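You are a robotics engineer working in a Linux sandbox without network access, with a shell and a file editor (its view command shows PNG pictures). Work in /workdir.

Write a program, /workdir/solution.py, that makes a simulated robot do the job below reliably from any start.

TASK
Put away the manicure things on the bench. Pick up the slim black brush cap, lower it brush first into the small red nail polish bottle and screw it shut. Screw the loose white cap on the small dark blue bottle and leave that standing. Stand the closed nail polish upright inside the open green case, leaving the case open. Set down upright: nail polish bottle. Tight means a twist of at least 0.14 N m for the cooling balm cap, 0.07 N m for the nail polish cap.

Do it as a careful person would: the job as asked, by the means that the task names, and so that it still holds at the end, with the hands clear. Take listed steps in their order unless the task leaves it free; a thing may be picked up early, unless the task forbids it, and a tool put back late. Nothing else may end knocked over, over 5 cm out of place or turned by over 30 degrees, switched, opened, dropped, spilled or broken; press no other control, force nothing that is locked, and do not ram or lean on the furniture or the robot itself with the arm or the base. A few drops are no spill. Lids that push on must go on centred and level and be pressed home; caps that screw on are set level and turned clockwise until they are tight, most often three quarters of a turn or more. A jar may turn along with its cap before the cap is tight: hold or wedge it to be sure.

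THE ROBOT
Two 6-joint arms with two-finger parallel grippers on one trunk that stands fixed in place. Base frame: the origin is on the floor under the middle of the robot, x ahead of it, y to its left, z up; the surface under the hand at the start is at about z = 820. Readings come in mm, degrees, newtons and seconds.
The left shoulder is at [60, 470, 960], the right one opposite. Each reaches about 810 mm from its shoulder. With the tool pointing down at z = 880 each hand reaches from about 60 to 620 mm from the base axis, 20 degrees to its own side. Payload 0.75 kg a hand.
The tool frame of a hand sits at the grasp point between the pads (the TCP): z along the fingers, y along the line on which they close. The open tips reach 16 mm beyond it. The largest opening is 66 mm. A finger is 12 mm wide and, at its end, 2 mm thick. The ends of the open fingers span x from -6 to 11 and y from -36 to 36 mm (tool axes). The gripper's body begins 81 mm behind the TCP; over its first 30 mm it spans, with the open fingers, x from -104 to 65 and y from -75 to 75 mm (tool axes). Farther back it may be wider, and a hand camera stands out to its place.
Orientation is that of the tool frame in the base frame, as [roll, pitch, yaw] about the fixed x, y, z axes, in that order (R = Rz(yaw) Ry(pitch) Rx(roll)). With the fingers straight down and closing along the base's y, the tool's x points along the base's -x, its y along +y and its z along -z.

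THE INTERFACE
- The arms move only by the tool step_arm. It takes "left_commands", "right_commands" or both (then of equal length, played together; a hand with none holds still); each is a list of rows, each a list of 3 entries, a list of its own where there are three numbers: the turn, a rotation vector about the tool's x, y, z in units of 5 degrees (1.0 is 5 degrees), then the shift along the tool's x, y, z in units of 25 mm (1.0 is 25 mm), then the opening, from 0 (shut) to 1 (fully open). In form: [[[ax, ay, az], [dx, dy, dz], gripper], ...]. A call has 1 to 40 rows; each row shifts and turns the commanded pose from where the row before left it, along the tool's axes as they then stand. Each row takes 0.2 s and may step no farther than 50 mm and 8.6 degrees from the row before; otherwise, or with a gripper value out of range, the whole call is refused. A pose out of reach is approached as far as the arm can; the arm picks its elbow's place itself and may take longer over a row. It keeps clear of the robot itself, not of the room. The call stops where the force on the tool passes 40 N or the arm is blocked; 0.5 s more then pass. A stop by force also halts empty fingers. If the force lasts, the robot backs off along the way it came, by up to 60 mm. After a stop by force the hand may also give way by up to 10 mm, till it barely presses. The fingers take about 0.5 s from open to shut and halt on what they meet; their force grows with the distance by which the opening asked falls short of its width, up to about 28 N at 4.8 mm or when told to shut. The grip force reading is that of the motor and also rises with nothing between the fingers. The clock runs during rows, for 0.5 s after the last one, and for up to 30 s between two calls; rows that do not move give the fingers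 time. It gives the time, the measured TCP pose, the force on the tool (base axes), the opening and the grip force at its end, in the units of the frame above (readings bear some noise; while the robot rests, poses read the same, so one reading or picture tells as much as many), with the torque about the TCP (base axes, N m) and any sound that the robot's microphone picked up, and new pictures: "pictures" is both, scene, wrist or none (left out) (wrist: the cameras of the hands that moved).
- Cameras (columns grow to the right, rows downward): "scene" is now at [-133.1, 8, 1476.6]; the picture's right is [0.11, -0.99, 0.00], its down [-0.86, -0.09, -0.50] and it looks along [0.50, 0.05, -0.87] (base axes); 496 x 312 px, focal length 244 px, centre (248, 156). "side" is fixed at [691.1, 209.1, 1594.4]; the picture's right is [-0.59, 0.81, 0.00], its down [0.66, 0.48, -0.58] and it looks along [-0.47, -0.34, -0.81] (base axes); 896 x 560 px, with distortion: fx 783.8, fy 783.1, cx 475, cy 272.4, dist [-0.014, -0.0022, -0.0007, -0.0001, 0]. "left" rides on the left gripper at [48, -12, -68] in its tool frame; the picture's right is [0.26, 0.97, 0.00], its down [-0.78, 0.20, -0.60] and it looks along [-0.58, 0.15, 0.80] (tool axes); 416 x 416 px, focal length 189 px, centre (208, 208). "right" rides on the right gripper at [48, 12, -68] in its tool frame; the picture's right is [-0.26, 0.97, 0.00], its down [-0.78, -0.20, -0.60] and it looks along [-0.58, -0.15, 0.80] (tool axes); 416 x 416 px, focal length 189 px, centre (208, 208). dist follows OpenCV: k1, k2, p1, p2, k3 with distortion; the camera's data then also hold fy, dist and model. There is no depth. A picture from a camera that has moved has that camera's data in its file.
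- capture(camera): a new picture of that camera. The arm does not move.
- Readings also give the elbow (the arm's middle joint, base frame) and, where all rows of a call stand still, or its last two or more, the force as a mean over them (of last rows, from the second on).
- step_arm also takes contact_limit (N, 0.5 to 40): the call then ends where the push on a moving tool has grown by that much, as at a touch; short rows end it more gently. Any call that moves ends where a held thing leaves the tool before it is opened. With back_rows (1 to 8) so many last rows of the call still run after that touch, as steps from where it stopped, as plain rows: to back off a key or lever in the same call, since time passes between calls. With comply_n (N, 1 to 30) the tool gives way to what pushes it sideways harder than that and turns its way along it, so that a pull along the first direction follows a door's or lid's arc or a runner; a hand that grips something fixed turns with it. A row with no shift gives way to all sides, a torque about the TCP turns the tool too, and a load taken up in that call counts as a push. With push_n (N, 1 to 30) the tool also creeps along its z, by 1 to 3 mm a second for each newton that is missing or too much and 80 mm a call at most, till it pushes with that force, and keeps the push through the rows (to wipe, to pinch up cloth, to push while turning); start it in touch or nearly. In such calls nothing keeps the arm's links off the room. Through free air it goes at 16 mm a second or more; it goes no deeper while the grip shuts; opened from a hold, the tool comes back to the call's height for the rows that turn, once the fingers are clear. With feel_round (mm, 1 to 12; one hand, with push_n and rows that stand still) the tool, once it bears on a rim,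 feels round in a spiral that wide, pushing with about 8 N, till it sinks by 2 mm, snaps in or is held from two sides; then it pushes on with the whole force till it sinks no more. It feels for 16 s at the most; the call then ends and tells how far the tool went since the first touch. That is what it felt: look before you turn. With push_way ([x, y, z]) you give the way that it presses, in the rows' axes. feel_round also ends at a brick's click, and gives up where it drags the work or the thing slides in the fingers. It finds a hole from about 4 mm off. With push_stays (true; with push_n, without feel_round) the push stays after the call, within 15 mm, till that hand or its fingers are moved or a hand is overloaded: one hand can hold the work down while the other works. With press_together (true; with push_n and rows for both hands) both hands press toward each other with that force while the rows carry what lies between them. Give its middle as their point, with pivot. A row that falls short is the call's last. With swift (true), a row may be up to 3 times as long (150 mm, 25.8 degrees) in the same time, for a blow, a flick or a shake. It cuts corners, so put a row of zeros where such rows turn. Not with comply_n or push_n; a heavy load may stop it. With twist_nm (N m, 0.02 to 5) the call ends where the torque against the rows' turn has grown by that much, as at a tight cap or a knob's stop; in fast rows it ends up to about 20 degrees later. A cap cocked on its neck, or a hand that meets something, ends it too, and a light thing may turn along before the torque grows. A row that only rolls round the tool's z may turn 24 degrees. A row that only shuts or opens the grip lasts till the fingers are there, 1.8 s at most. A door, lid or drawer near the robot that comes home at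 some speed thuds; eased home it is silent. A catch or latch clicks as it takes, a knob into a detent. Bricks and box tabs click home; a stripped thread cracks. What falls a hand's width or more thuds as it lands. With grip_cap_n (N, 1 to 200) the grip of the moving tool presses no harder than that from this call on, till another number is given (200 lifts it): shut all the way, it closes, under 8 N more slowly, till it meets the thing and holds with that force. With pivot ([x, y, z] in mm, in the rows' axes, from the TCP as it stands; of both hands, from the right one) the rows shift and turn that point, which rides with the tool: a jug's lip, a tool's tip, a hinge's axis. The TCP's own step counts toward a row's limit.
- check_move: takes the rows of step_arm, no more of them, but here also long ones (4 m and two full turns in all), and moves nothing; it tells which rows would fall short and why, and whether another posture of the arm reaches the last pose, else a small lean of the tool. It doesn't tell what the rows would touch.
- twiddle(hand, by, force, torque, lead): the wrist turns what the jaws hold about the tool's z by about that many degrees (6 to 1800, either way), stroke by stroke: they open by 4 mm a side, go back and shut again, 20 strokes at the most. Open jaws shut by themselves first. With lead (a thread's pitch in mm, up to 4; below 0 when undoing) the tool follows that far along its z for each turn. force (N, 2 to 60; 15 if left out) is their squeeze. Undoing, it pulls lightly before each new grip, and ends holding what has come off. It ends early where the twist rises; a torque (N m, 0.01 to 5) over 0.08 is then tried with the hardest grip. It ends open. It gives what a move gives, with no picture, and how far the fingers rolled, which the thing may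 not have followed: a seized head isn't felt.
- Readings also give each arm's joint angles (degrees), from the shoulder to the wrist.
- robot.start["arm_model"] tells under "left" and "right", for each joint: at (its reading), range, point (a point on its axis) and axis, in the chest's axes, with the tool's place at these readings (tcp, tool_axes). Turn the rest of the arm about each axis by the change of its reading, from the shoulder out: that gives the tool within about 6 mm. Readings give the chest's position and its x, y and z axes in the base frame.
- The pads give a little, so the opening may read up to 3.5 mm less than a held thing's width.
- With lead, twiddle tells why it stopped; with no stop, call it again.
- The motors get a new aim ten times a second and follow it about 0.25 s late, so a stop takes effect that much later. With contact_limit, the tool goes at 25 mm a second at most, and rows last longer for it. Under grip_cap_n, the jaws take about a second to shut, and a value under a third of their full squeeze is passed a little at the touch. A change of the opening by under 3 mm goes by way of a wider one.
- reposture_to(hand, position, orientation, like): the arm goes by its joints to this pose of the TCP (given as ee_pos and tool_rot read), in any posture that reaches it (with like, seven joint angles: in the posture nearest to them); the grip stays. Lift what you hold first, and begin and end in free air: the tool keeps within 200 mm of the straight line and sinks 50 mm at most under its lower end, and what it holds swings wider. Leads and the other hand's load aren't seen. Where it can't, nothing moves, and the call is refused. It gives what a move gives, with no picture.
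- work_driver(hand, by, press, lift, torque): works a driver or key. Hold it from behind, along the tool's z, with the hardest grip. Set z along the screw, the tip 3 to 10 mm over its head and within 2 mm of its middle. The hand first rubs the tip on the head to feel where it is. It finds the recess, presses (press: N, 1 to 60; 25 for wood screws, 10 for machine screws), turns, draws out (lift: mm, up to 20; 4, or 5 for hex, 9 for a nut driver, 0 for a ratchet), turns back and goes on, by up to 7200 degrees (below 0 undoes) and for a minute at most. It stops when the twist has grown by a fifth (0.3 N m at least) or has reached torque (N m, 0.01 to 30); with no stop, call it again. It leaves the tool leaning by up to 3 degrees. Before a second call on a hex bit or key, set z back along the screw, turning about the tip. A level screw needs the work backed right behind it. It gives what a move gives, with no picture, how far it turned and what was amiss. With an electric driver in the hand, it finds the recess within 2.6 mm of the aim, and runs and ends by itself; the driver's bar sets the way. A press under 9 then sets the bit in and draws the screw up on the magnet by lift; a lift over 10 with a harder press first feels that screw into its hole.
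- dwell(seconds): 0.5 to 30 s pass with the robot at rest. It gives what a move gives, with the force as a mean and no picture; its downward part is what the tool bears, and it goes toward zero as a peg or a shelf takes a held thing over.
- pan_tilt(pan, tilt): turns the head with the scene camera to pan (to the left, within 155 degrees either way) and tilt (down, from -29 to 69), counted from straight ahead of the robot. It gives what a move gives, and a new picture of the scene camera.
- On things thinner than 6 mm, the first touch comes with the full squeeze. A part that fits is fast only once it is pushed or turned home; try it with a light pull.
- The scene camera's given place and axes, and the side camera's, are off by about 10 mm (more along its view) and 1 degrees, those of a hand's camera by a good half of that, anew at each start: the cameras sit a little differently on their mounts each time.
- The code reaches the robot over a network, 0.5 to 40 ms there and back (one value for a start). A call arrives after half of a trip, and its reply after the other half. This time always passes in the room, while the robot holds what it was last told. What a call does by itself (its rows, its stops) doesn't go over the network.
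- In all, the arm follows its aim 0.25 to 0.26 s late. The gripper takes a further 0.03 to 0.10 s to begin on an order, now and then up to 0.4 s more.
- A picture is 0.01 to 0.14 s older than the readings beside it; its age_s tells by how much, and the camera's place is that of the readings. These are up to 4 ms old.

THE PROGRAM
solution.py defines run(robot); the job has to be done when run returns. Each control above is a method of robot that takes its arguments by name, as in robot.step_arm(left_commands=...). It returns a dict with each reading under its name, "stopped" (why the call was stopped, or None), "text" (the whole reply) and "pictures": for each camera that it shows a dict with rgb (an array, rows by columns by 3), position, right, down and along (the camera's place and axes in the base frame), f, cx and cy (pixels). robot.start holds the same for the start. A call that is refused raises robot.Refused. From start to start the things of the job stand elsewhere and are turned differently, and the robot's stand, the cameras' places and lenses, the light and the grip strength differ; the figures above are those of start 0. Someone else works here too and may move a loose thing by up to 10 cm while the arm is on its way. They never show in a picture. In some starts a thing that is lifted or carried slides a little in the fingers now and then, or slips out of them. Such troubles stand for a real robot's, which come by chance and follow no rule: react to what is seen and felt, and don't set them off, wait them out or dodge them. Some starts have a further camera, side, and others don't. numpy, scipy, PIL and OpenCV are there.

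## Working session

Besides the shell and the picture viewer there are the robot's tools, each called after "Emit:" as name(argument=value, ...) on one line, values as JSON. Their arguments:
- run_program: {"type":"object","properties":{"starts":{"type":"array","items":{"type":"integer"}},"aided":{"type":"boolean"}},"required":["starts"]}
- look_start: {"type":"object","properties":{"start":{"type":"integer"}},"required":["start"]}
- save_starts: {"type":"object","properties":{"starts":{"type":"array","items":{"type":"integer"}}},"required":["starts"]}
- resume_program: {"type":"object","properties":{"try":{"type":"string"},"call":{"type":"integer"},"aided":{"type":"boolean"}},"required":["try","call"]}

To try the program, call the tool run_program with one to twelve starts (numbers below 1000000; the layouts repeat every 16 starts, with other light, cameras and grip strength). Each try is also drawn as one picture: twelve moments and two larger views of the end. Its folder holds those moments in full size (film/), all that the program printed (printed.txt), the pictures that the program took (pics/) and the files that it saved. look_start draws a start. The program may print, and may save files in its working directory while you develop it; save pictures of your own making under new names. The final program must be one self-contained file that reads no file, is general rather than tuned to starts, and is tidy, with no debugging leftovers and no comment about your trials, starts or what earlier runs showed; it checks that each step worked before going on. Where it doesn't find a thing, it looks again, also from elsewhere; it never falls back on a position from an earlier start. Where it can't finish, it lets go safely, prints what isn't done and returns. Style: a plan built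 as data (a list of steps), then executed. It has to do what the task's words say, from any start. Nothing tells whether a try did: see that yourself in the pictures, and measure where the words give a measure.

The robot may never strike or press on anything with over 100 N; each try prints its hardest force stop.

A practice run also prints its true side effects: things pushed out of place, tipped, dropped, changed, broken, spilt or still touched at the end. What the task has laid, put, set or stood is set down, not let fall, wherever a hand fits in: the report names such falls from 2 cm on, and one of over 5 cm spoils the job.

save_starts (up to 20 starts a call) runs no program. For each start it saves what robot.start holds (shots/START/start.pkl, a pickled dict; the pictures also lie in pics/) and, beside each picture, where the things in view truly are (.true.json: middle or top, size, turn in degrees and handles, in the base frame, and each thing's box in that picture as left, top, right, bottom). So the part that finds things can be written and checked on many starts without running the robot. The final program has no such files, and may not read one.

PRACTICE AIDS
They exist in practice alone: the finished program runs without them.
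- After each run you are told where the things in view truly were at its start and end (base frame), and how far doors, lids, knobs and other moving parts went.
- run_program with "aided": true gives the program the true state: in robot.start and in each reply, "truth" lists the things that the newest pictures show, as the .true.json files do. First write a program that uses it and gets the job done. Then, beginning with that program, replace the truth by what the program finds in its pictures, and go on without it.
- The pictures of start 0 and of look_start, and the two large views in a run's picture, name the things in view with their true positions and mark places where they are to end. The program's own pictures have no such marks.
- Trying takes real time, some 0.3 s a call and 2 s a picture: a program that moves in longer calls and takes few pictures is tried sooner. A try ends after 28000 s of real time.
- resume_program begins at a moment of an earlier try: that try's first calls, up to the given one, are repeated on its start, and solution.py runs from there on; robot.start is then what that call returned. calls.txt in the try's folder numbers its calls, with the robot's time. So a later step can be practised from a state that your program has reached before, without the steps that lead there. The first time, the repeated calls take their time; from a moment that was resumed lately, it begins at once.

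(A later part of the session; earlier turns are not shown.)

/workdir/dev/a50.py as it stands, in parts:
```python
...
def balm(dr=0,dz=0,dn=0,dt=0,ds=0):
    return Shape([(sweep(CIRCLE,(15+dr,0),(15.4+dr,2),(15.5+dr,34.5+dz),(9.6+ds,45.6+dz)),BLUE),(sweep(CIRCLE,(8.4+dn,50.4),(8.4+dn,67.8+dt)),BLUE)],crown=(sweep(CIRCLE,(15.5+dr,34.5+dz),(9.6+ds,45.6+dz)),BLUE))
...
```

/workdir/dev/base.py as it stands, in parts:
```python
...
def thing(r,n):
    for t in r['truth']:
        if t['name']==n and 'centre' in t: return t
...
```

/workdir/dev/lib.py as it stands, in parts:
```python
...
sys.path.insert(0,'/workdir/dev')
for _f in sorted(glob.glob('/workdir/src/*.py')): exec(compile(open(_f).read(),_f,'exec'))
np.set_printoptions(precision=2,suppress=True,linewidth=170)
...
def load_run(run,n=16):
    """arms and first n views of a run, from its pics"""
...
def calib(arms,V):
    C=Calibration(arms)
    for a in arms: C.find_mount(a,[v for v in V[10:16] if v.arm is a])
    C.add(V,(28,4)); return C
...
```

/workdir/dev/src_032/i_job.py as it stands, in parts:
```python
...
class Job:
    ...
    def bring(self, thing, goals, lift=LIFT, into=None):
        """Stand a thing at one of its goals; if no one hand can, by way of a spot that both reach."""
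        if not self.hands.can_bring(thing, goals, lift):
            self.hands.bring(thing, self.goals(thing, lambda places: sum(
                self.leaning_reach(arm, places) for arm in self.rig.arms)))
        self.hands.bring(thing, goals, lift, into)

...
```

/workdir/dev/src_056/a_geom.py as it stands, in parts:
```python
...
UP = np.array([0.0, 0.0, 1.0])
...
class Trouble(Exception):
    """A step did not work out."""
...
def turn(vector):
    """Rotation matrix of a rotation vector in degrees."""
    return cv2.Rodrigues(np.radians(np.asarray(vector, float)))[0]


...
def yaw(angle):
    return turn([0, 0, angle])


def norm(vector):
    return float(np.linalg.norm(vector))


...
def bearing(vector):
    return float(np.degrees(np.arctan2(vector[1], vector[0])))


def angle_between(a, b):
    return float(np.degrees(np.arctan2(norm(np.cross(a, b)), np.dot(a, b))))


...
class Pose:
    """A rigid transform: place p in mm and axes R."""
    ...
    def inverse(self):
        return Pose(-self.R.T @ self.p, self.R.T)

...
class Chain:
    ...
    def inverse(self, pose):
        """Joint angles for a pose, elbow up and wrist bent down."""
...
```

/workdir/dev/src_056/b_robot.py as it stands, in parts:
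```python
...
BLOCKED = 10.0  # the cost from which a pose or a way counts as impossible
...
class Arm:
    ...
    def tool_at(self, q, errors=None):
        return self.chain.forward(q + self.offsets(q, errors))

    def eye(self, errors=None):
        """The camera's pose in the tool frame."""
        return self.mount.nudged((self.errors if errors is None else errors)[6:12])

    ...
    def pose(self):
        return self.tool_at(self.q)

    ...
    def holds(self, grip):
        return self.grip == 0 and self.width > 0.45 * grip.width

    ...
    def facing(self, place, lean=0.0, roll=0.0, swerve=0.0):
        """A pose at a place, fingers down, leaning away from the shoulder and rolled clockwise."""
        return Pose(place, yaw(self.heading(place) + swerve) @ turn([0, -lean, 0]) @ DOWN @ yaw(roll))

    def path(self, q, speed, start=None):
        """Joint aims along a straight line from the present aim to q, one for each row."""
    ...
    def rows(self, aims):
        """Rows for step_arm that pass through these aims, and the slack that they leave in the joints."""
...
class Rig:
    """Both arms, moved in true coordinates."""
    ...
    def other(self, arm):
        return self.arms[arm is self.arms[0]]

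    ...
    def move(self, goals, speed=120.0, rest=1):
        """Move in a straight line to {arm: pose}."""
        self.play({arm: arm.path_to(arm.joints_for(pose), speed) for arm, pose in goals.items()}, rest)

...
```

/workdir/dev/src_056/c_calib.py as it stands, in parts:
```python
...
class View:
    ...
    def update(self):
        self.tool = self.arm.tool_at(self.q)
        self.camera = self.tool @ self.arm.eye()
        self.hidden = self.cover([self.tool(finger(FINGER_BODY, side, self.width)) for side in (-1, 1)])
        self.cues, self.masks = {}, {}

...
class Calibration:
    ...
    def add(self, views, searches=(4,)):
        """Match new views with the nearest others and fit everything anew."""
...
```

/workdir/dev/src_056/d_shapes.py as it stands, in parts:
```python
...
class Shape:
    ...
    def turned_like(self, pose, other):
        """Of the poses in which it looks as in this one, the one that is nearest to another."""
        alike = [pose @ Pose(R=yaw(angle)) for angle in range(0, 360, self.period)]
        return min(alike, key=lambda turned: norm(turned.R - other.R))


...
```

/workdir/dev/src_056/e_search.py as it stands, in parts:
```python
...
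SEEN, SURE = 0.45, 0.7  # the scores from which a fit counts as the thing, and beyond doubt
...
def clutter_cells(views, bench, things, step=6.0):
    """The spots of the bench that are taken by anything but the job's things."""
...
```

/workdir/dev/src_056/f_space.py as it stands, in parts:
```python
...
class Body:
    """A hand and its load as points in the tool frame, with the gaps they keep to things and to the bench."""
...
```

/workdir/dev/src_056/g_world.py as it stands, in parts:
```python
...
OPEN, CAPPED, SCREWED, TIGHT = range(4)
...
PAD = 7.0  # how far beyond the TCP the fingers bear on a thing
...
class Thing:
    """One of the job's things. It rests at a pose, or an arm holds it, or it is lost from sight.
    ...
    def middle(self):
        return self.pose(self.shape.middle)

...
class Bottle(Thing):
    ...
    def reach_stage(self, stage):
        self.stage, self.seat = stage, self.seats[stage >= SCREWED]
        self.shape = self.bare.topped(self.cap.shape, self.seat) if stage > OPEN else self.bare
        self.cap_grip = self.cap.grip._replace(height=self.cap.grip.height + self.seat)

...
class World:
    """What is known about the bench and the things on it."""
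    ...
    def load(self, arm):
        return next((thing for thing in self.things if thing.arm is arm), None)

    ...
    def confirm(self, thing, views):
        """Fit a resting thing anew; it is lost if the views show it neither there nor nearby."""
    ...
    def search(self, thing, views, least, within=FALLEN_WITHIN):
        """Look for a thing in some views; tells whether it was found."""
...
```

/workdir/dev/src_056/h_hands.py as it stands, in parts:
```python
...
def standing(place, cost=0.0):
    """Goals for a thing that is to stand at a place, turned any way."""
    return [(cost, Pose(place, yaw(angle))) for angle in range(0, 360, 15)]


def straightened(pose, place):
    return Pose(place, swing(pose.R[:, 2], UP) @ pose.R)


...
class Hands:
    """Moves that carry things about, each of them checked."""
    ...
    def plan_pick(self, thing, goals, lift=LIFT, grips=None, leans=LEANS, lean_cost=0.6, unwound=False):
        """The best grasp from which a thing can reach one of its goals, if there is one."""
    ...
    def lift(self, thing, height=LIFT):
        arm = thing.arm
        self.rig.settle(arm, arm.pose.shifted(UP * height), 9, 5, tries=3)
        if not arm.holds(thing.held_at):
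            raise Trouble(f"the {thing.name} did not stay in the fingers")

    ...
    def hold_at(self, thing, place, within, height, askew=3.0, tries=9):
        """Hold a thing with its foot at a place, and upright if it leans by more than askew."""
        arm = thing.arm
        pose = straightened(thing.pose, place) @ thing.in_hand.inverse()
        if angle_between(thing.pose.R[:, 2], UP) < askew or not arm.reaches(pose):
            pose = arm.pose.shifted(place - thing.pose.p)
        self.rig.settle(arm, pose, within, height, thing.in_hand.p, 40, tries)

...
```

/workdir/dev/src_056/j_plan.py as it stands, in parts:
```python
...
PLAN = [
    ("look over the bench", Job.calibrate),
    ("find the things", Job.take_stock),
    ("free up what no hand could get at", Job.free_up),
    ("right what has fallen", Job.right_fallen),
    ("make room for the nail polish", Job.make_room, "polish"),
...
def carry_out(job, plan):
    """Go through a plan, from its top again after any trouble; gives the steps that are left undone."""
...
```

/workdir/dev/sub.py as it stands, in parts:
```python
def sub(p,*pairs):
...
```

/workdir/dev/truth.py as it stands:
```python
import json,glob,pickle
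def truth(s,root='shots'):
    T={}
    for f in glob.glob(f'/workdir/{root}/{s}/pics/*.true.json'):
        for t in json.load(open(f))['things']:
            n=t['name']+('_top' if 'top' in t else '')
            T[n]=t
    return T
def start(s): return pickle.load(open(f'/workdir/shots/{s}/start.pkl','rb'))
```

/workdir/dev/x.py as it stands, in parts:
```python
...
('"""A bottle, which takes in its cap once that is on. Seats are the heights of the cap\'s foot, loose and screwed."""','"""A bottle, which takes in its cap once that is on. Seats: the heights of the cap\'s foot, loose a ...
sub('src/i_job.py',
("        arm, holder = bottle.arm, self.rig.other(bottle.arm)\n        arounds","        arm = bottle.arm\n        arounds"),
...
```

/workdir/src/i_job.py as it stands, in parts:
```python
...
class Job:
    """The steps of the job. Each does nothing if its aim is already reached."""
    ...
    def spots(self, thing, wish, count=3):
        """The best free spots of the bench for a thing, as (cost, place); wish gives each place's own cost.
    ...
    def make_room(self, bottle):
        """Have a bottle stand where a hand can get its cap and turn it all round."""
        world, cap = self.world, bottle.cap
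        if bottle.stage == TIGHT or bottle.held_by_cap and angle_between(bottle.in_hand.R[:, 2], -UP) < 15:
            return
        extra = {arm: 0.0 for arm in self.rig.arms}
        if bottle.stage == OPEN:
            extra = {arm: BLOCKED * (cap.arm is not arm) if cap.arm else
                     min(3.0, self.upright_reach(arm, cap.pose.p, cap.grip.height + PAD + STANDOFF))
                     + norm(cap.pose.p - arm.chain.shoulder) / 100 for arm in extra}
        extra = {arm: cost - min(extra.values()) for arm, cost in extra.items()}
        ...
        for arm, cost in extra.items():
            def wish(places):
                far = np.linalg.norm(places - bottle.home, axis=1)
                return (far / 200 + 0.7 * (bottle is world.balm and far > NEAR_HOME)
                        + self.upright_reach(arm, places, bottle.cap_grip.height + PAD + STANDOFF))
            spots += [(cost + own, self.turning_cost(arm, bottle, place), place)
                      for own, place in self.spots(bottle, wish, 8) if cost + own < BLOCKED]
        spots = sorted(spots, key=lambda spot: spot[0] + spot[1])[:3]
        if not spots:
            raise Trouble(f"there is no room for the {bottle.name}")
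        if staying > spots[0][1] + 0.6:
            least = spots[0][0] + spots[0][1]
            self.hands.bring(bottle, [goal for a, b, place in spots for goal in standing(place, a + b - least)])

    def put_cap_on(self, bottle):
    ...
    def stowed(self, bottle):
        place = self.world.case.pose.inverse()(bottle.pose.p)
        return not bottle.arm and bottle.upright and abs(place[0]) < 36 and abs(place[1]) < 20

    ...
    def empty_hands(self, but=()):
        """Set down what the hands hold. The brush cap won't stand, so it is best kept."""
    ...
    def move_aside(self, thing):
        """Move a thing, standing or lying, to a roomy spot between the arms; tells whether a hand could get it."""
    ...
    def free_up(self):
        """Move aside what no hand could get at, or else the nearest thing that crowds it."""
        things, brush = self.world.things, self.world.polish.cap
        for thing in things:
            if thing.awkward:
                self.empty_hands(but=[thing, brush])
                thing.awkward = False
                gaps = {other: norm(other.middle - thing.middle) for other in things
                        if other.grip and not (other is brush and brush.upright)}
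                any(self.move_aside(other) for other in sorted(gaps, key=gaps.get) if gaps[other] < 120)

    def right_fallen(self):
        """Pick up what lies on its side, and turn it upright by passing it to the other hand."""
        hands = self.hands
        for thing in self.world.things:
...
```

View /workdir/v/a.png

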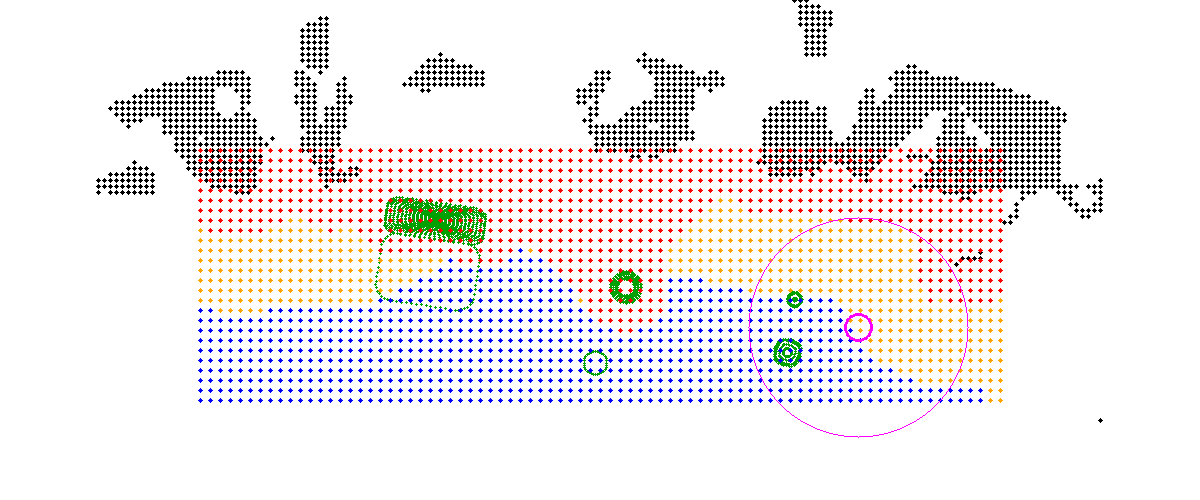

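```bash
cd /workdir; nproc; free -g | head -2; cat src/d_shapes.py | sed -n 1,110p; ls runs | grep -c .; ls runs | grep -E "^05[12]"
```

```text
2
               total        used        free      shared  buff/cache   available
Mem:               3           0           3           0           0           3


# -------------------------------------------------------- shapes of the things

# A colour: a test for its pixels, a value that rises across its outline, and the least such rise.
Tone = collections.namedtuple("Tone", "test cue weakest either_way", defaults=[False])

RED = Tone(lambda r, g, b: (r > 1.7 * g + 0.03) & (r > 1.45 * b), lambda r, g, b: g - r, 0.05)
BLUE = Tone(lambda r, g, b: (b > 1.22 * r + 0.02) & (b > 1.12 * g) & (r < 0.7),
            lambda r, g, b: np.minimum(r, b), 0.1)
GREEN = Tone(lambda r, g, b: (g > 1.07 * r) & (g > 1.14 * b) & (r > 0.88 * b),
             lambda r, g, b: (r + b) / 2 - g, 0.05)
BLACK = Tone(lambda r, g, b: (r + g + b < 1.0) & (abs(r - b) < 0.09) & (abs(r - g) < 0.06),
             lambda r, g, b: (r + g + b) / 3, 0.12)
WHITE = Tone(lambda r, g, b: (g > 0.3) & (abs(r - g) < 0.15 * g) & (b > 0.88 * g) & (b < 1.3 * g),
             lambda r, g, b: (r + g + b) / 3, 0.05, either_way=True)
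HOLE = Tone(None, lambda r, g, b: r, 0.12)

CIRCLE = np.array([[np.cos(a), np.sin(a)] for a in np.arange(32) * np.pi / 16])


def subdivide(points, step=4.0):
    """The same polyline with its points at most a step apart."""
    points = np.asarray(points, float)
    pieces = [np.linspace(a, b, int(norm(b - a) / step) + 1, endpoint=False)
              for a, b in zip(points, points[1:])]
    return np.vstack(pieces + [points[-1:]])


def sweep(loop, *profile):
    """The surface made by a loop that is scaled and raised as the (scale, z) pairs tell."""
    size = np.abs(loop).max()
    return np.vstack([np.c_[loop * radius / size, np.full(len(loop), z)]
                      for radius, z in subdivide(np.array(profile) * [size, 1])])


def cushion(half, bulge):
    """A square whose sides bulge outward."""
    t = np.linspace(-1, 1, 9)[:-1]
    side = np.c_[half - bulge * t * t, (half - bulge) * t]
    return np.vstack([side @ yaw(angle)[:2, :2].T for angle in (0, 90, 180, 270)])


def rounded(a, b, radius):
    """A rectangle with half sides a and b and round corners."""
    loop = radius * CIRCLE + np.sign(CIRCLE[np.arange(32) // 8 * 8 + 4]) * [a - radius, b - radius]
    return subdivide(np.r_[loop, loop[:1]], 5.0)[:-1]


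class Shape:
    """A form that stands on z = 0: convex parts and upward rims, each a pair of points and tone.

    It looks the same after a turn by its period, in degrees; that of a round one is 1.
    Glossy sides mirror the bench when seen from above; then only the first part's crown shows.
    """

    def __init__(self, parts, rims=(), period=1, crown=None):
        self.parts, self.rims, self.period = list(parts), list(rims), period
        self.crown = crown or self.parts[0]
        self.points = np.vstack([points for points, _ in parts])
        self.height = self.points[:, 2].max()
        self.radius = np.abs(self.points[:, :2]).max()
        self.middle = UP * self.height / 2

    def topped(self, cap, z):
        """This shape with a cap whose foot is at the height z."""
        def raised(items):
            return [(points + UP * z, tone) for points, tone in items]
        return Shape(self.parts + raised(cap.parts), raised(cap.rims), self.period, self.crown)

    def turned_like(self, pose, other):
        """Of the poses in which it looks as in this one, the one that is nearest to another."""
        alike = [pose @ Pose(R=yaw(angle)) for angle in range(0, 360, self.period)]
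        return min(alike, key=lambda turned: norm(turned.R - other.R))


SQUARE, OBLONG = cushion(13.1, 2.4), rounded(49.7, 34, 17)
LID_HINGE = Pose([0, 34, 37.7], turn([-120, 0, 0])) @ Pose([0, -34, 0])
POLISH = Shape([(sweep(SQUARE, (0.92, 0), (1, 2), (1, 31), (0.86, 33), (0.3, 35.5)), RED)],
               [(sweep(SQUARE, (0.3, 35.5)), HOLE)], period=90)
BRUSH = Shape([(sweep(CIRCLE, (7.3, 28.3), (7.3, 58.2), (6.2, 59.7)), BLACK),
               (sweep(CIRCLE[::4], (1.5, 0), (1.7, 9)), RED)])
BALM = Shape([(sweep(CIRCLE, (15.3, 0), (15.7, 2), (15.8, 34.5), (9.6, 45.6)), BLUE),
              (sweep(CIRCLE, (8.4, 50.4), (8.4, 67.8)), BLUE)],
             crown=(sweep(CIRCLE, (15.8, 34.5), (9.6, 45.6)), BLUE))
BALM_CAP = Shape([(sweep(CIRCLE, (11.45, 0), (11.45, 17.4)), WHITE)], [(sweep(CIRCLE, (11.45, 17.4)), WHITE)])
CASE = Shape([(sweep(OBLONG, (1, 0), (1, 35.7)), GREEN),
              (LID_HINGE(sweep(OBLONG, (1, -1.3), (1, 2.3), (0.05, 2.3))), GREEN)], period=360)


# --------------------------------------------------- fitting shapes to pictures

class Sighting:
    """How a shape at a pose should look in a view, and the edges found along that outline."""

    def __init__(self, shape, pose, view, reach):
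        self.view, self.tried, self.hulls = view, 0, []
        eye = pose.inverse()(view.camera.p)
        core = shape.crown if angle_between(eye - shape.middle, UP) < 31 else shape.parts[0]
        rims = [(points, tone) for points, tone in shape.rims if points[0, 2] < eye[2] - 10]
        for points, tone in [core] + shape.parts[1:] + rims:
            pixels = np.float32(view.project(pose(points)))
            order = cv2.convexHull(pixels, returnPoints=False).ravel()
            self.hulls.append((points[order], pixels[order], tone))
        del self.hulls[len(self.hulls) * int(view.sees(pose(shape.middle))):]
        self.parts = self.hulls[:len(shape.parts)]
        found = [[np.zeros((0, n))] for n in (3, 2, 2)]
        for k, (corners, pixels, tone) in enumerate(self.hulls):
            points, normals = self.along(corners, pixels)
            spots = view.project(pose(points))
189
051_start112
051_start113
051_start114
051_start115
051_start116
051_start117
051_start118
051_start119
052_start120
052_start121
052_start122
052_start123
052_start124
052_start125
052_start126
052_start127
```

```bash
cd /workdir; ls runs/056_start130/pics | grep png | sed 's/.png//' | tr '\n' ' '; echo; grep -n "" runs/056_start130/calls.txt | awk 'NR%12==0' | tr '\n' ' '; cat dev/tile.py
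```

```text
000_left 000_right 000_scene 000_side 002_left 003_right 005_left 006_right 009_left 010_right 012_left 013_right 015_left 016_right 019_left 020_right 022_left 023_right 026_left 027_right 031_right 045_right 048_right 049_left 057_right 058_left 062_right 063_left 075_right 076_left 084_right 085_left 093_right 094_left 112_right 113_left 151_right 162_right 165_right 180_right 186_left 187_right 189_left 190_right 192_left 193_right 195_left 196_right 198_left 199_right 201_left 202_right 205_left 206_right 209_right 223_left 224_right 226_left 227_right 229_left 230_right 232_left 233_right 235_left 236_right 238_left 239_right 241_left 242_right 246_right 256_right 257_left 268_left 278_left 280_left 292_left 294_left 295_right 304_left 305_right 313_left 314_right 321_left 322_right 328_left 329_right 346_left 347_right 381_left 394_left 397_right 410_right 415_left 416_right 418_left 419_right 421_left 422_right 425_left 426_right 428_left 429_right 431_left 432_right 434_left 435_right 438_right 456_right 466_right 469_left 487_left 496_left 500_left 501_right 503_left 504_right 506_left 507_right 509_left 510_right 512_left 513_right 515_left 516_right 518_left 519_right 
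12:12 8.6 s capture 24:24 25.2 s capture 36:36 47.7 s step_arm 48:48 68.9 s capture 60:60 78.1 s step_arm 72:72 94.5 s capture 84:84 124.1 s step_arm 96:96 135.4 s capture 108:108 146.2 s step_arm 120:120 154.9 s step_arm 132:132 176.7 s step_arm 144:144 191.1 s step_arm 156:156 201.8 s capture 168:168 217.8 s capture 180:180 226.8 s capture 192:192 246.9 s step_arm 204:204 262.5 s capture 216:216 278.6 s step_arm 228:228 294.9 s step_arm 240:240 313.0 s step_arm 252:252 326.6 s step_arm 264:264 349.2 s step_arm 276:276 358.8 s step_arm 288:288 374.6 s capture 300:300 404.7 s step_arm 312:312 415.2 s step_arm 324:324 424.7 s step_arm 336:336 433.4 s step_arm 348:348 454.4 s step_arm 360:360 473.2 s step_arm 372:372 484.3 s step_arm 384:384 500.7 s step_arm 396:396 513.0 s step_arm 408:408 525.1 s step_arm 420:420 537.1 s step_arm 432:432 556.3 s step_arm 444:444 571.3 s step_arm 456:456 589.5 s step_arm 468:468 598.4 s step_arm import sys,cv2,numpy as np
ims=[]
for a in sys.argv[1:]:
    r,n=a.split('/'); im=cv2.imread(f'/workdir/runs/{r}/pics/{n}.png')[::-1,::-1]
    im=cv2.resize(im,(312,312),interpolation=cv2.INTER_AREA); cv2.putText(im,r.split('start')[1]+' '+n,(2,14),0,.5,(255,0,255),1); ims.append(im)
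ims+=[ims[0]*0]*(-len(ims)%5)
cv2.imwrite('/workdir/v/a.png',np.vstack([np.hstack(ims[i:i+5]) for i in range(0,len(ims),5)]))
```

View /workdir/runs/056_start130/film.png

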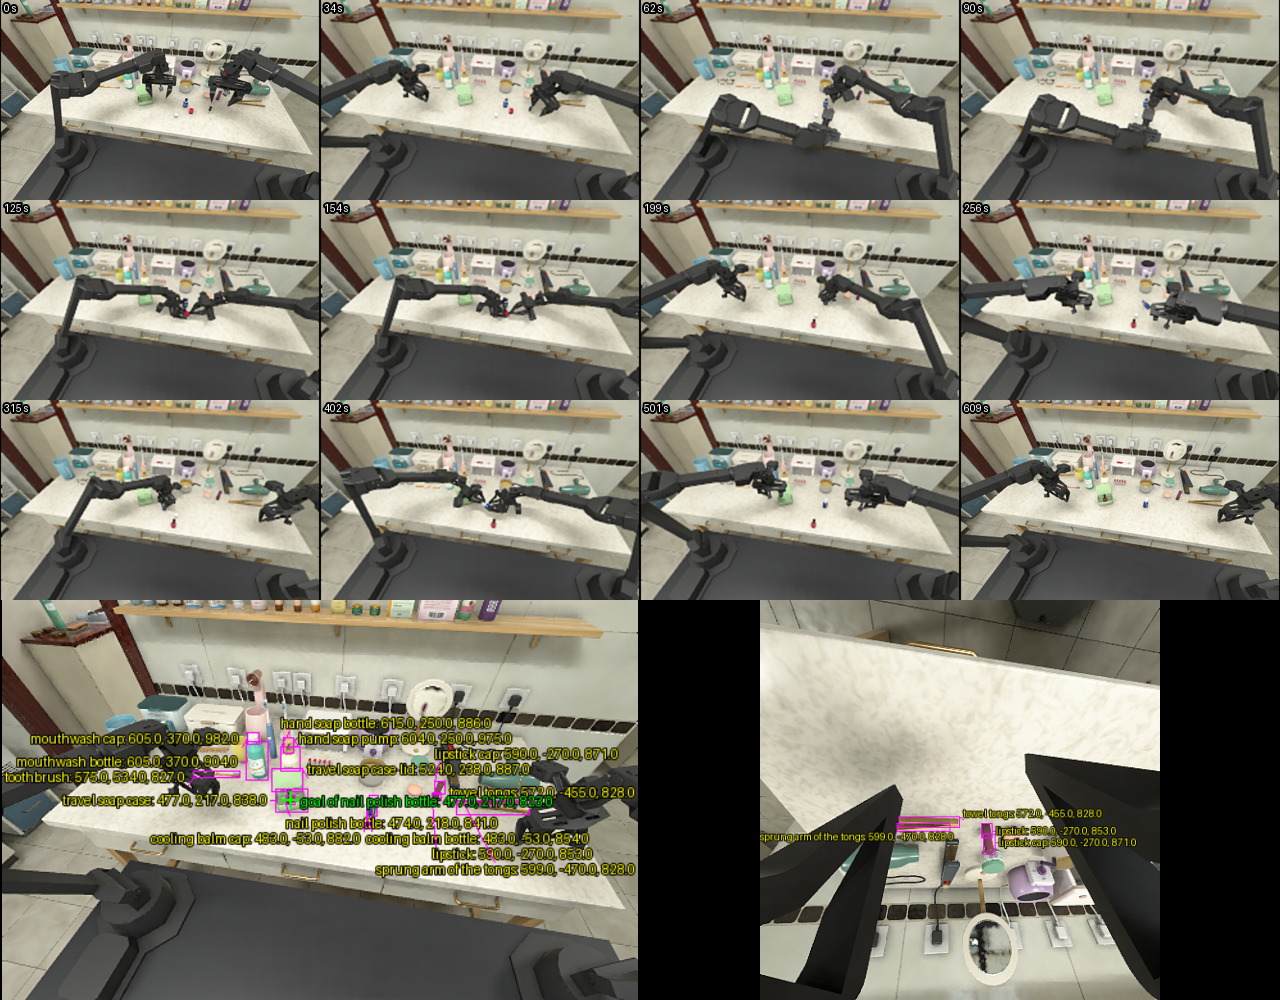

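```bash
cd /workdir; R=056_start130; python3 dev/tile.py $R/165_right $R/180_right $R/187_right $R/209_right $R/224_right $R/246_right $R/256_right $R/257_left $R/397_right $R/410_right; sed -n '155,182p;200,222p' runs/$R/calls.txt | tr '\n' ';'
```

```text
155 201.8 s step_arm;156 201.8 s capture;157 202.7 s step_arm;158 204.8 s step_arm;159 208.4 s step_arm;160 213.3 s step_arm;161 213.3 s capture;162 213.4 s capture;163 215.5 s step_arm;164 215.6 s capture;165 215.6 s capture;166 217.8 s step_arm;167 217.8 s capture;168 217.8 s capture;169 219.8 s step_arm;170 219.8 s capture;171 219.8 s capture;172 222.0 s step_arm;173 222.0 s capture;174 222.1 s capture;175 223.8 s step_arm;176 223.9 s capture;177 223.9 s capture;178 226.7 s step_arm;179 226.7 s capture;180 226.8 s capture;181 232.2 s step_arm;182 235.9 s step_arm;200 260.3 s step_arm;201 260.3 s capture;202 260.4 s capture;203 262.5 s step_arm;204 262.5 s capture;205 262.6 s capture;206 264.6 s step_arm;207 264.6 s capture;208 264.6 s capture;209 266.4 s step_arm;210 266.4 s capture;211 266.5 s capture;212 269.0 s step_arm;213 269.0 s capture;214 269.1 s capture;215 274.6 s step_arm;216 278.6 s step_arm;217 278.6 s capture;218 280.2 s step_arm;219 281.1 s step_arm;220 281.8 s step_arm;221 283.3 s step_arm;222 284.9 s step_arm;
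```

View /workdir/v/a.png

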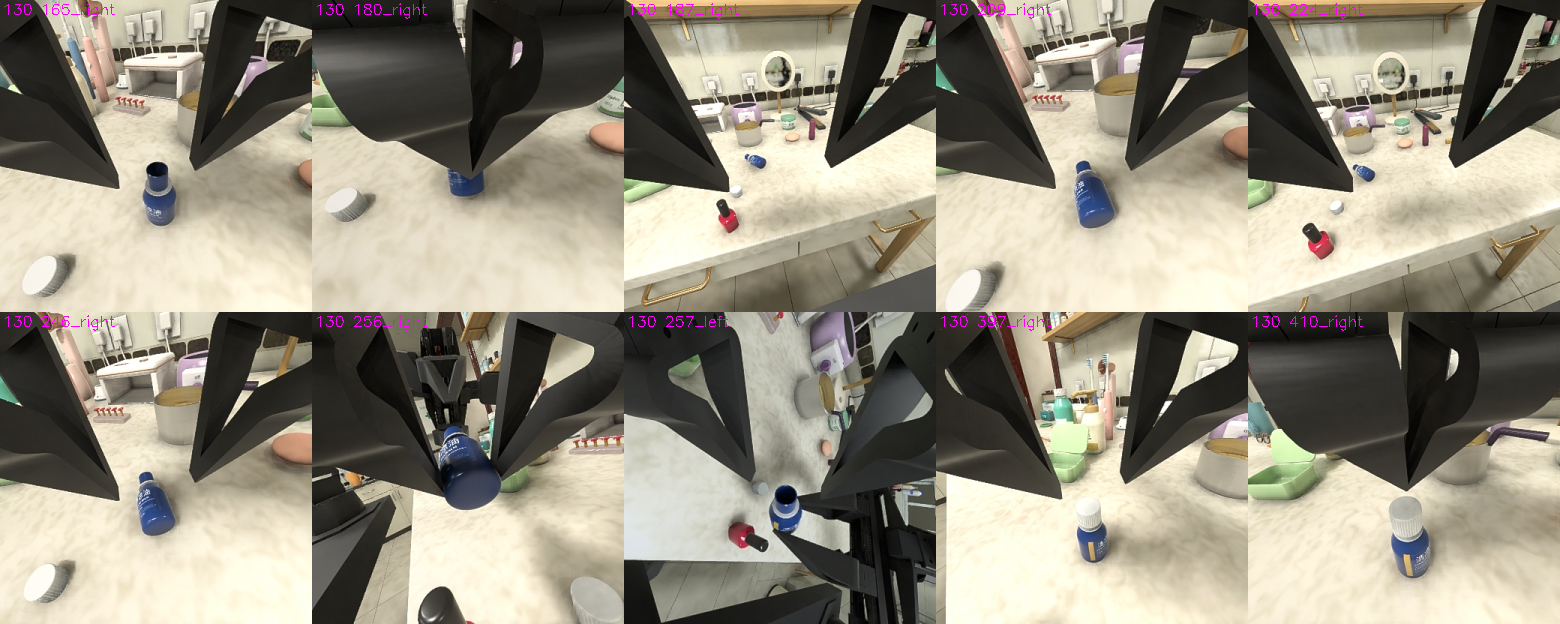

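```bash
cd /workdir; cat > dev/layouts.py <<'E'
from lib import *
import os
out={}
for s in range(112,128):
    run='%s_start%d'%('051' if s<120 else '052',s); arms,V=load_run(run); f='/workdir/v/c_%s.pkl'%run
    if not os.path.exists(f): C=calib(arms,V); pickle.dump(([a.errors for a in arms],C.z),open(f,'wb'))
    E,z=pickle.load(open(f,'rb'))
    for a,e in zip(arms,E): a.errors=e
    for v in V: v.update()
    w=World(None); w.z=z
    ok=[w.search(t,V,SEEN) for t in w.things]
    out[s%16]=dict(z=z,E=E,clutter=clutter_cells(V,z,w.things),poses={t.name:(t.pose.p,t.pose.R) for t in w.things})
    print(s,ok,flush=True)
pickle.dump(out,open('/workdir/dev/layouts.pkl','wb'))
E
cat > dev/dry.py <<'E'
"""kinematic dry run with random moves and drops: dry.py FIRST LAST [moves] [drops] [v]"""
from lib import *
import traceback,io
L=pickle.load(open('/workdir/dev/layouts.pkl','rb')); START=pickle.load(open('/workdir/shots/0/start.pkl','rb'))
class Bot: start=START; Refused=RuntimeError
class FV:
    def __init__(s,arm): s.arm=arm; s.camera=arm.pose@arm.eye()
    def behind(s,x): return s
    def sees(s,p): return angle_between(p-s.camera.p,s.camera.R[:,2])<46
S={}
def say(*a): S['log'].append('[%d] '%S['n']+' '.join(map(str,a)))
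def every():
    w=S['w']; return [w.polish,w.balm,w.polish.cap,w.balm.cap,w.case]
def which(shape): return next(t for t in every() if t.shape.parts[0][0] is shape.parts[0][0])
def true(t): return S['T'].get(t.name) or t.pose
def best_fit(shape,views,starts,*a,**k):
    t=which(shape); T=true(t)
    if not any(v.sees(T(shape.middle)) for v in views): return starts[0],0.1
    for st in starts:
        if norm(T(shape.middle)-st(shape.middle))<12 and T.R[:,2]@st.R[:,2]>.9: return shape.turned_like(T,st),.92
    return starts[0],0.1
def fit_shape(shape,views,start,*a,**k): return best_fit(shape,views,[start])
def find(shape,views,bench,fallen,near,within):
    t=which(shape); T=S['T'].get(t.name)
    if not T or fallen!=(T.R[2,2]<.9) or near is not None and norm((T(shape.middle)-near)[:2])>within or not any(v.sees(T(shape.middle)) for v in views): return None,0
    return T,(.9 if len(shape.parts)==len(t.shape.parts) else .6)
def best_views(views,p,count=4): return views
Rig.look=lambda s,arm:FV(arm)
World.views_of=lambda s,t,v:v
def calibrate(w):
    l=S['l']; w.z=l['z']; w.clutter=l['clutter']
    for a,e in zip(w.rig.arms,l['E']): a.errors=e; a.force=np.zeros(3)
    for t in w.things: t.rest=S['T'][t.name]=Pose(*l['poses'][t.name]); t.home=t.rest.p; t.lost=False
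    w.rig.move({a:a.facing([350,200*a.side,w.z+160],roll=-a.side*100) for a in w.rig.arms}); S['live']=True
World.calibrate=calibrate
def confirm_held(w,t,views):
    if not t.arm.holds(t.held_at): raise Trouble('cannot be made out')
World.confirm_held=confirm_held
def free(t,P,gap):
    w=S['w']; pts=P(t.shape.points)
    if pts[:,0].min()<255 or cKDTree(w.clutter).query(pts[:,:2])[0].min()<gap: return False
    for o in w.things:
        if o is not t and o.name in S['T']:
            q=true(o)(o.shape.points)
            if cKDTree(q[:,:2]).query(pts[:,:2])[0].min()<gap or cv2.pointPolygonTest(cv2.convexHull(np.float32(q[:,:2])),tuple(map(float,P.p[:2])),False)>0 or cv2.pointPolygonTest(cv2.convexHull(np.float32(pts[:,:2])),tuple(map(float,q[0,:2])),False)>0: return False
    return True
def fall(t,at,lying,spread):
    r=S['r']
    for k in range(300):
        p=np.r_[at[:2]+r.normal(size=2)*(spread+k/6),S['w'].z]
        P=Pose(p+UP*t.shape.radius,yaw(r.uniform(0,360))@turn([0,90,0]))@Pose(-t.shape.middle) if lying else Pose(p,yaw(r.uniform(0,360)))
        if free(t,P,3): return P
_ht=Thing.hand_to
def hand_to(t,arm,pose=None,grip=None):
    was=t.arm; _ht(t,arm,pose,grip); w=S['w']
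    if arm: S['T'].pop(t.name,None) if t.name not in S['dropped'] else 0
    elif t.name in S['dropped']: S['dropped'].discard(t.name)
    elif t in w.things and was:
        if t is w.polish.cap and t.upright: S['T'][t.name]=fall(t,t.rest.p,True,15); say('brush falls over')
        elif t.upright: S['T'][t.name]=straightened(t.rest,np.r_[t.rest.p[:2],t.rest.p[2] if abs(t.rest.p[2]-w.z)<6 else w.z])
        else: S['T'][t.name]=Pose(np.r_[t.middle[:2],w.z+t.shape.radius],yaw(bearing(t.rest.R[:,2]))@turn([0,90,0]))@Pose(-t.shape.middle)
Thing.hand_to=hand_to
def play(rig,paths,rest=0,**o):
    w=S['w']; S['n']+=1; r=S['r']
    for arm,aims in paths.items():
        start=arm.pose.p; load=w.load(arm)
        if arm.grip>0: arm.width=arm.grip
        if S['live'] and len(aims)>1:
            body=w.body(arm).points if not load else np.vstack([Body(arm.width).points,load.in_hand(load.shape.points[::5])])
            for t in w.things:
                if t.name in S['T'] and t.name not in S['hit'] and not(load and t is not w.case and load in(getattr(t,'cap',0),)):
                    tree=cKDTree(true(t)(t.shape.points))
                    if min(tree.query(arm.tool_at(q)(body),distance_upper_bound=5)[0].min() for q in aims[1:])<1.2 and not(t is w.case and load is w.polish):
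                        S['hit'].add(t.name); say('HIT',t.name,'known' if norm(true(t).p-t.pose.p)<3 else 'unknown',[f.name for f in traceback.extract_stack()[-6:-1]])
        arm.slack=arm.rows(aims)[1]; arm.q=aims[-1]-arm.slack
        if S['live'] and norm(arm.pose.p-start)>60:
            S['trips']+=1
            if S['trips'] in S['moves']:
                rest_=[t for t in w.things if t.name in S['T'] and t.upright and true(t).R[2,2]>.9 and not(t is w.polish and t.stage==TIGHT and S['job'].stowed(t)) and not (t is w.case and S['job'].stowed(w.polish))]
                rest_.sort(key=lambda t:norm(true(t).p-arm.pose.p)*r.uniform(.3,1))
                for t in rest_[:1]:
                    for k in range(60):
                        P=Pose(true(t).p+yaw(r.uniform(0,360))[:,0]*r.uniform(40,100),yaw(r.uniform(-20,20))@true(t).R)
                        if free(t,P,15) and all(cKDTree(a.pose(w.body(a).points)).query(P(t.shape.points))[0].min()>10 for a in rig.arms):
                            say('MOVER',t.name,true(t).p[:2].round(),P.p[:2].round()); S['T'][t.name]=P; S['moved'].add(t.name); break
            if load and load.name not in S['dropped'] and isinstance(load,Bottle) and load.stage!=CAPPED:
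                S['carries']+=1
                if S['carries'] in S['drops']:
                    at=start+r.uniform()*(arm.pose.p-start); P=S['T'][load.name]=fall(load,at,r.uniform()<.6,12); S['dropped'].add(load.name); arm.width=0
                    say('DROP',load.name,P.p[:2].round(),'up' if P.R[2,2]>.9 else 'lying'); raise Trouble('a move was stopped')
Rig.play=play
def set_grip(rig,arm,width):
    arm.grip=arm.width=width
    if not width:
        for t in S['w'].things:
            p=true(t).inverse()(arm.pose(UP*PAD))
            if t.grip and norm(p[:2])<9 and 0<p[2]<t.shape.height:
                arm.width=t.cap.grip.width if isinstance(t,Bottle) and t.stage>OPEN and p[2]>t.seat+t.cap.shape.parts[0][0][:,2].min() else t.grip.width
Rig.set_grip=set_grip
def lower(h,t,place): h.hold_at(t,place,1,1); return True
Hands.lower=lower
def enter(J,b,eyes,nudge):
    J.world.confirm(b,[FV(eyes[0])]); J.hands.hold_at(b.cap,b.pose(UP*(b.bare.height-4)),1,1); return True
Job.enter=enter
def try_thread(J,b,eyes): J.hands.lift(b,20); b.reach_stage(SCREWED)
Job.try_thread=try_thread
Job.turn_tight=lambda J,b,arm,loads:True
def trial(seed,moves,drops):
    r=np.random.default_rng(seed); S.clear(); S.update(r=r,l=L[seed%16],T={},n=0,log=[],live=False,trips=0,carries=0,dropped=set(),hit=set(),moved=set())
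    S['moves']=set(np.int32(1+r.uniform(size=moves)**2*30)); S['drops']=set(r.integers(1,9,drops))
    J=S['job']=Job(Bot); w=S['w']=J.world
    globals()['print']=say
    try: undone=carry_out(J,PLAN)
    except Exception: undone=['CRASH']; say(traceback.format_exc()[-600:])
    del globals()['print']
    P,B,C=true(w.polish),true(w.balm),true(w.case); rel=C.inverse()(P.p); home=Pose(*S['l']['poses']['blue bottle']).p
    ok=not undone and abs(rel[0])<36 and abs(rel[1])<20 and P.R[2,2]>.9 and B.R[2,2]>.9 and (norm((B.p-home)[:2])<48 or 'blue bottle' in S['moved'])
    return ok,undone
if __name__=='__main__':
    a,b=int(sys.argv[1]),int(sys.argv[2]); moves,drops=(int(x) for x in (sys.argv[3:5] or (1,0))); n=0
    for seed in range(a,b):
        t=time.process_time(); ok,undone=trial(seed,moves,drops); n+=ok
        print('seed',seed,'OK' if ok else 'FAIL','hit' if S['hit'] else '','%.0fs'%(time.process_time()-t),sum('Could not' in l for l in S['log']),flush=True)
        if not ok or S['hit'] or len(sys.argv)>5:
            last=None
            for l in S['log']:
                if l.split('] ')[1]!=last: print('    ',l[:170])
                last=l.split('] ')[1]
    print('total',n,'of',b-a)
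E
cd dev; export OMP_NUM_THREADS=1 OPENBLAS_NUM_THREADS=1; time python3 layouts.py | grep -c "True, True, True, True, True"; time python3 dry.py 0 3 1 0 v
```

```text
16
seed 0 FAIL  1s 0
     [3] le "/workdir/src/d_shapes.py", line 183, in best_fit
    fits = [fit_shape(shape, views, start, spread, (7, 4, 2), axes) for start in starts]
            ~~~~~~~~~^^^
seed 1 FAIL  0s 0
     [3] le "/workdir/src/d_shapes.py", line 183, in best_fit
    fits = [fit_shape(shape, views, start, spread, (7, 4, 2), axes) for start in starts]
            ~~~~~~~~~^^^
seed 2 FAIL  0s 0
     [3] le "/workdir/src/d_shapes.py", line 183, in best_fit
    fits = [fit_shape(shape, views, start, spread, (7, 4, 2), axes) for start in starts]
            ~~~~~~~~~^^^
total 0 of 3
real	1m5.390s
user	1m3.956s
sys	0m1.484s

real	0m2.475s
user	0m2.429s
sys	0m0.044s
```

```bash
cd /workdir/dev; sed -i "s/^from lib import \*/exec(open('\/workdir\/dev\/lib.py').read())/" dry.py; sed -i "s#sorted(glob.glob('/workdir/src/\*.py'))#sorted(glob.glob(__import__('os').environ.get('SRC','/workdir/src')+'/*.py'))#" lib.py; export OMP_NUM_THREADS=1 OPENBLAS_NUM_THREADS=1; time python3 dry.py 0 4 1 0 v
```

```text
seed 0 OK  12s 1
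     [31] MOVER white cap [340.  -3.] [377. -90.]
     [43] Could not put the white cap on the blue bottle: the white cap is not as it was.
seed 1 OK  9s 1
     [23] MOVER white cap [385.  -0.] [360.  60.]
     [37] Could not put the white cap on the blue bottle: the white cap is not as it was.
seed 2 OK  7s 1
     [8] MOVER white cap [389.   1.] [382. -50.]
     [35] Could not put the white cap on the blue bottle: the white cap is not as it was.
seed 3 OK  8s 1
     [2] MOVER white cap [340.  -1.] [291.   5.]
     [35] Could not put the white cap on the blue bottle: the white cap is not as it was.
total 4 of 4
real	0m36.128s
user	0m36.057s
sys	0m0.052s
```

```bash
cd /workdir/dev; export OMP_NUM_THREADS=1 OPENBLAS_NUM_THREADS=1; (python3 dry.py 100 140 2 0 > /tmp/d1.txt &  python3 dry.py 140 180 2 0 > /tmp/d2.txt; wait); cat /tmp/d1.txt /tmp/d2.txt | grep -v "OK  " | cut -c1-190
```

```text
seed 111 OK hit 8s 1
     [2] MOVER white cap [338. -52.] [392. -63.]
     [34] HIT white cap unknown ['bring', 'lower', 'hold_at', 'settle', 'shift']
     [36] Could not put the white cap on the blue bottle: the white cap is not as it was.
seed 139 FAIL  14s 6
     [18] MOVER white cap [390. -53.] [463.  -8.]
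     [26] MOVER white cap [463.  -8.] [530.  66.]
     [35] Could not put the white cap on the blue bottle: the white cap is not as it was.
     [43] Could not put the white cap on the blue bottle: no hand can get at the white cap.
total 39 of 40
seed 144 OK hit 13s 2
     [2] MOVER white cap [340.  -3.] [372. -65.]
     [43] Could not put the white cap on the blue bottle: the white cap is not as it was.
     [50] MOVER nail polish [315. -70.] [396. -35.]
     [63] HIT nail polish unknown ['trial', 'carry_out', 'tighten', 'meet', 'travel']
     [81] Could not stand the nail polish in the case: the nail polish is not as it was.
seed 153 OK hit 12s 2
     [23] MOVER green case [365. 237.] [425. 217.]
     [34] HIT green case unknown ['bring', 'lower', 'hold_at', 'settle', 'shift']
     [72] Could not stand the nail polish in the case: the green case is not as it was.
     [74] MOVER green case [425. 217.] [479. 208.]
     [82] Could not stand the nail polish in the case: the green case is not as it was.
seed 157 FAIL  6s 7
     [8] MOVER nail polish [ 398. -111.] [480. -96.]
     [8] Could not lower the brush cap into the nail polish: the nail polish is not as it was.
     [16] Could not make room for the nail polish: no hand can get at the nail polish.
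     [33] MOVER white cap [335.   6.] [399. -60.]
     [47] Could not make room for the nail polish: no hand can get at the nail polish.
seed 161 OK hit 10s 1
     [20] MOVER white cap [385.  -0.] [425.  77.]
     [34] HIT white cap unknown ['bring', 'lower', 'hold_at', 'settle', 'shift']
     [37] Could not put the white cap on the blue bottle: the white cap is not as it was.
     [38] MOVER green case [361. 170.] [411. 229.]
seed 170 OK hit 11s 2
     [50] MOVER nail polish [315. -70.] [353.  21.]
     [51] HIT nail polish unknown ['trial', 'carry_out', 'tighten', 'meet', 'travel']
     [60] Could not stand the nail polish in the case: the nail polish is not as it was.
     [70] MOVER blue bottle [335.  60.] [291.  -8.]
     [76] Could not see that the blue bottle still stands: the blue bottle is not as it was.
seed 171 OK hit 12s 2
     [2] MOVER green case [400. 125.] [312. 157.]
     [20] HIT green case unknown ['tighten', 'meet', 'close_on', 'settle', 'move']
     [48] MOVER nail polish [325.  10.] [390. -40.]
     [49] HIT nail polish unknown ['trial', 'carry_out', 'tighten', 'meet', 'travel']
     [66] Could not stand the nail polish in the case: the nail polish is not as it was.
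     [71] Could not stand the nail polish in the case: the green case is not as it was.
seed 174 OK hit 11s 2
     [55] MOVER green case [434.  25.] [489.  72.]
     [57] HIT green case unknown ['bring', 'lower', 'hold_at', 'settle', 'shift']
     [64] Could not stand the nail polish in the case: the green case is not as it was.
     [65] MOVER green case [489.  72.] [472.  35.]
     [75] Could not stand the nail polish in the case: the green case is not as it was.
total 39 of 40
```

```bash
cd /workdir; diff <(cat dev/src_056/*.py) <(cat src/*.py) && echo same-as-056; cmp solution.py <(cat dev/src_056/*.py) && echo solution-is-056; grep -h "not as it was" runs/*/printed.txt runs/*/log.txt 2>/dev/null | sed 's/^\[[^]]*\] //; s/^TROUBLE //; s/^Could not //; s/ *: */: /; s/\.$//' | sort | uniq -c | sort -rn; grep "MOVED (resting)" runs/*/log.txt | cut -c1-170 | head
```

```text
same-as-056
solution-is-056
     21 make room for the nail polish: the nail polish is not as it was
      9 right what has fallen: the nail polish is not as it was
      7 lower the brush cap into the nail polish: the nail polish is not as it was
      4 put the white cap on the blue bottle: the blue bottle is not as it was
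      2 set the nail polish down: the nail polish is not as it was
      2 right what has fallen: the white cap is not as it was
      2 leave the blue bottle standing in its place: the blue bottle is not as it was
      1 the brush cap is not as it was
      1 stand the nail polish in the case: the nail polish is not as it was
runs/053_start116/log.txt:[27 39s] MOVED (resting) nail polish since 24 [462.0, -155.0, 837.0] [496.0, -205.0, 838.0]
runs/053_start116/log.txt:[29 46s] MOVED (resting) nail polish since 27 [496.0, -205.0, 838.0] [501.0, -212.0, 837.0]
runs/053_start148/log.txt:[27 40s] MOVED (resting) nail polish since 24 [462.0, -155.0, 837.0] [512.0, -188.0, 837.0]
runs/054_start149/log.txt:[157 224s] MOVED (resting) blue bottle since 150 [347.0, -73.0, 854.0] [348.0, -70.0, 854.0]
runs/055_start51/log.txt:[27 41s] MOVED (resting) nail polish since 24 [456.0, 37.0, 837.0] [389.0, 20.0, 837.0]
```

```bash
cd /workdir; python3 - <<'E'
import sys; sys.path.insert(0,'dev')
from sub import sub
sub('src/i_job.py',
("""        if not spots:
            raise Trouble(f"there is no room for the {bottle.name}")
        if staying > spots[0][1] + 0.6:
            least = spots[0][0] + spots[0][1]
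            self.hands.bring(bottle, [goal for a, b, place in spots for goal in standing(place, a + b - least)])
""","""        goals = [goal for a, b, place in spots for goal in standing(place, a + b - sum(spots[0][:2]))]
        if staying >= BLOCKED or spots and staying > spots[0][1] + 0.6 and self.hands.plan_pick(bottle, goals):
            if not spots:
                raise Trouble(f"there is no room for the {bottle.name}")
            self.hands.bring(bottle, goals)
"""),
('''        """Have a bottle stand where a hand can get its cap and turn it all round."""
''','''        """Have a bottle stand where a hand can turn its cap all round; at a roomier spot, if a free hand can get it."""
'''),
('''        """Move aside what no hand could get at, or else the nearest thing that crowds it."""
''','''        """Move aside what no hand could get at; failing that, free both hands and try it or a thing that crowds it."""
'''),
("""                self.empty_hands(but=[thing, brush])
                thing.awkward = False
                gaps = {other: norm(other.middle - thing.middle) for other in things
                        if other.grip and not (other is brush and brush.upright)}
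                any(self.move_aside(other) for other in sorted(gaps, key=gaps.get) if gaps[other] < 120)
""","""                thing.awkward = False
                for kept, within in (([thing, brush], 1), ([thing], 120)):
                    self.empty_hands(but=kept)
                    gaps = {other: norm(other.middle - thing.middle) for other in things
                            if other.grip and not (other is brush and brush.upright)}
                    if any(self.move_aside(other) for other in sorted(gaps, key=gaps.get) if gaps[other] < within):
                        break
"""))
sub('dev/dry.py',
("                for t in rest_[:1]:\n","                if WHICH: rest_=[t for t in rest_ if t.name.startswith(WHICH)]\n                for t in rest_[:1]:\n"),
("S={}\n","S={}; import os; WHICH=os.environ.get('WHICH'); TRIPS=[int(x) for x in os.environ.get('TRIPS','').split()]\n"),
("    J=S['job']","    if TRIPS: S['moves']={int(r.integers(*TRIPS))}\n    J=S['job']"))
E
awk 'length>120' src/*.py; cd dev; export OMP_NUM_THREADS=1 OPENBLAS_NUM_THREADS=1; python3 dry.py 157 158 2 0 v; (WHICH=nail TRIPS="1 6" python3 dry.py 200 245 1 0 > /tmp/d1.txt &  WHICH=nail TRIPS="1 6" python3 dry.py 245 290 1 0 > /tmp/d2.txt; wait); cat /tmp/d1.txt /tmp/d2.txt | grep -v "OK  " | cut -c1-170
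```

```text
seed 157 OK hit 9s 2
     [8] MOVER nail polish [ 398. -111.] [480. -96.]
     [8] Could not lower the brush cap into the nail polish: the nail polish is not as it was.
     [40] MOVER white cap [335.   6.] [399. -60.]
     [48] HIT white cap unknown ['bring', 'lower', 'hold_at', 'settle', 'shift']
     [51] Could not put the white cap on the blue bottle: the white cap is not as it was.
total 1 of 1
total 45 of 45
total 45 of 45
```

```bash
cd /workdir/dev; export OMP_NUM_THREADS=1 OPENBLAS_NUM_THREADS=1; (WHICH=blue TRIPS="1 22" python3 dry.py 300 348 1 0 > /tmp/d1.txt &  (WHICH=brush TRIPS="1 4" python3 dry.py 350 374 1 0; WHICH=white TRIPS="8 20" python3 dry.py 374 398 1 0) > /tmp/d2.txt; wait); cat /tmp/d1.txt /tmp/d2.txt | grep -v "OK  " | cut -c1-170
```

```text
total 48 of 48
seed 362 OK hit 7s 1
     [2] MOVER brush cap [ 397. -198.] [ 387. -131.]
     [8] HIT brush cap unknown ['carry_out', 'make_room', 'bring', 'carry', 'travel']
     [11] Could not lower the brush cap into the nail polish: the brush cap is not as it was.
total 24 of 24
seed 390 OK hit 8s 1
     [22] MOVER white cap [338.  53.] [292. -32.]
     [25] HIT white cap unknown ['bring', 'lower', 'hold_at', 'settle', 'shift']
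     [36] Could not put the white cap on the blue bottle: the white cap is not as it was.
     [40] HIT nail polish known ['carry_out', 'put_cap_on', 'lift', 'settle', 'shift']
total 24 of 24
```

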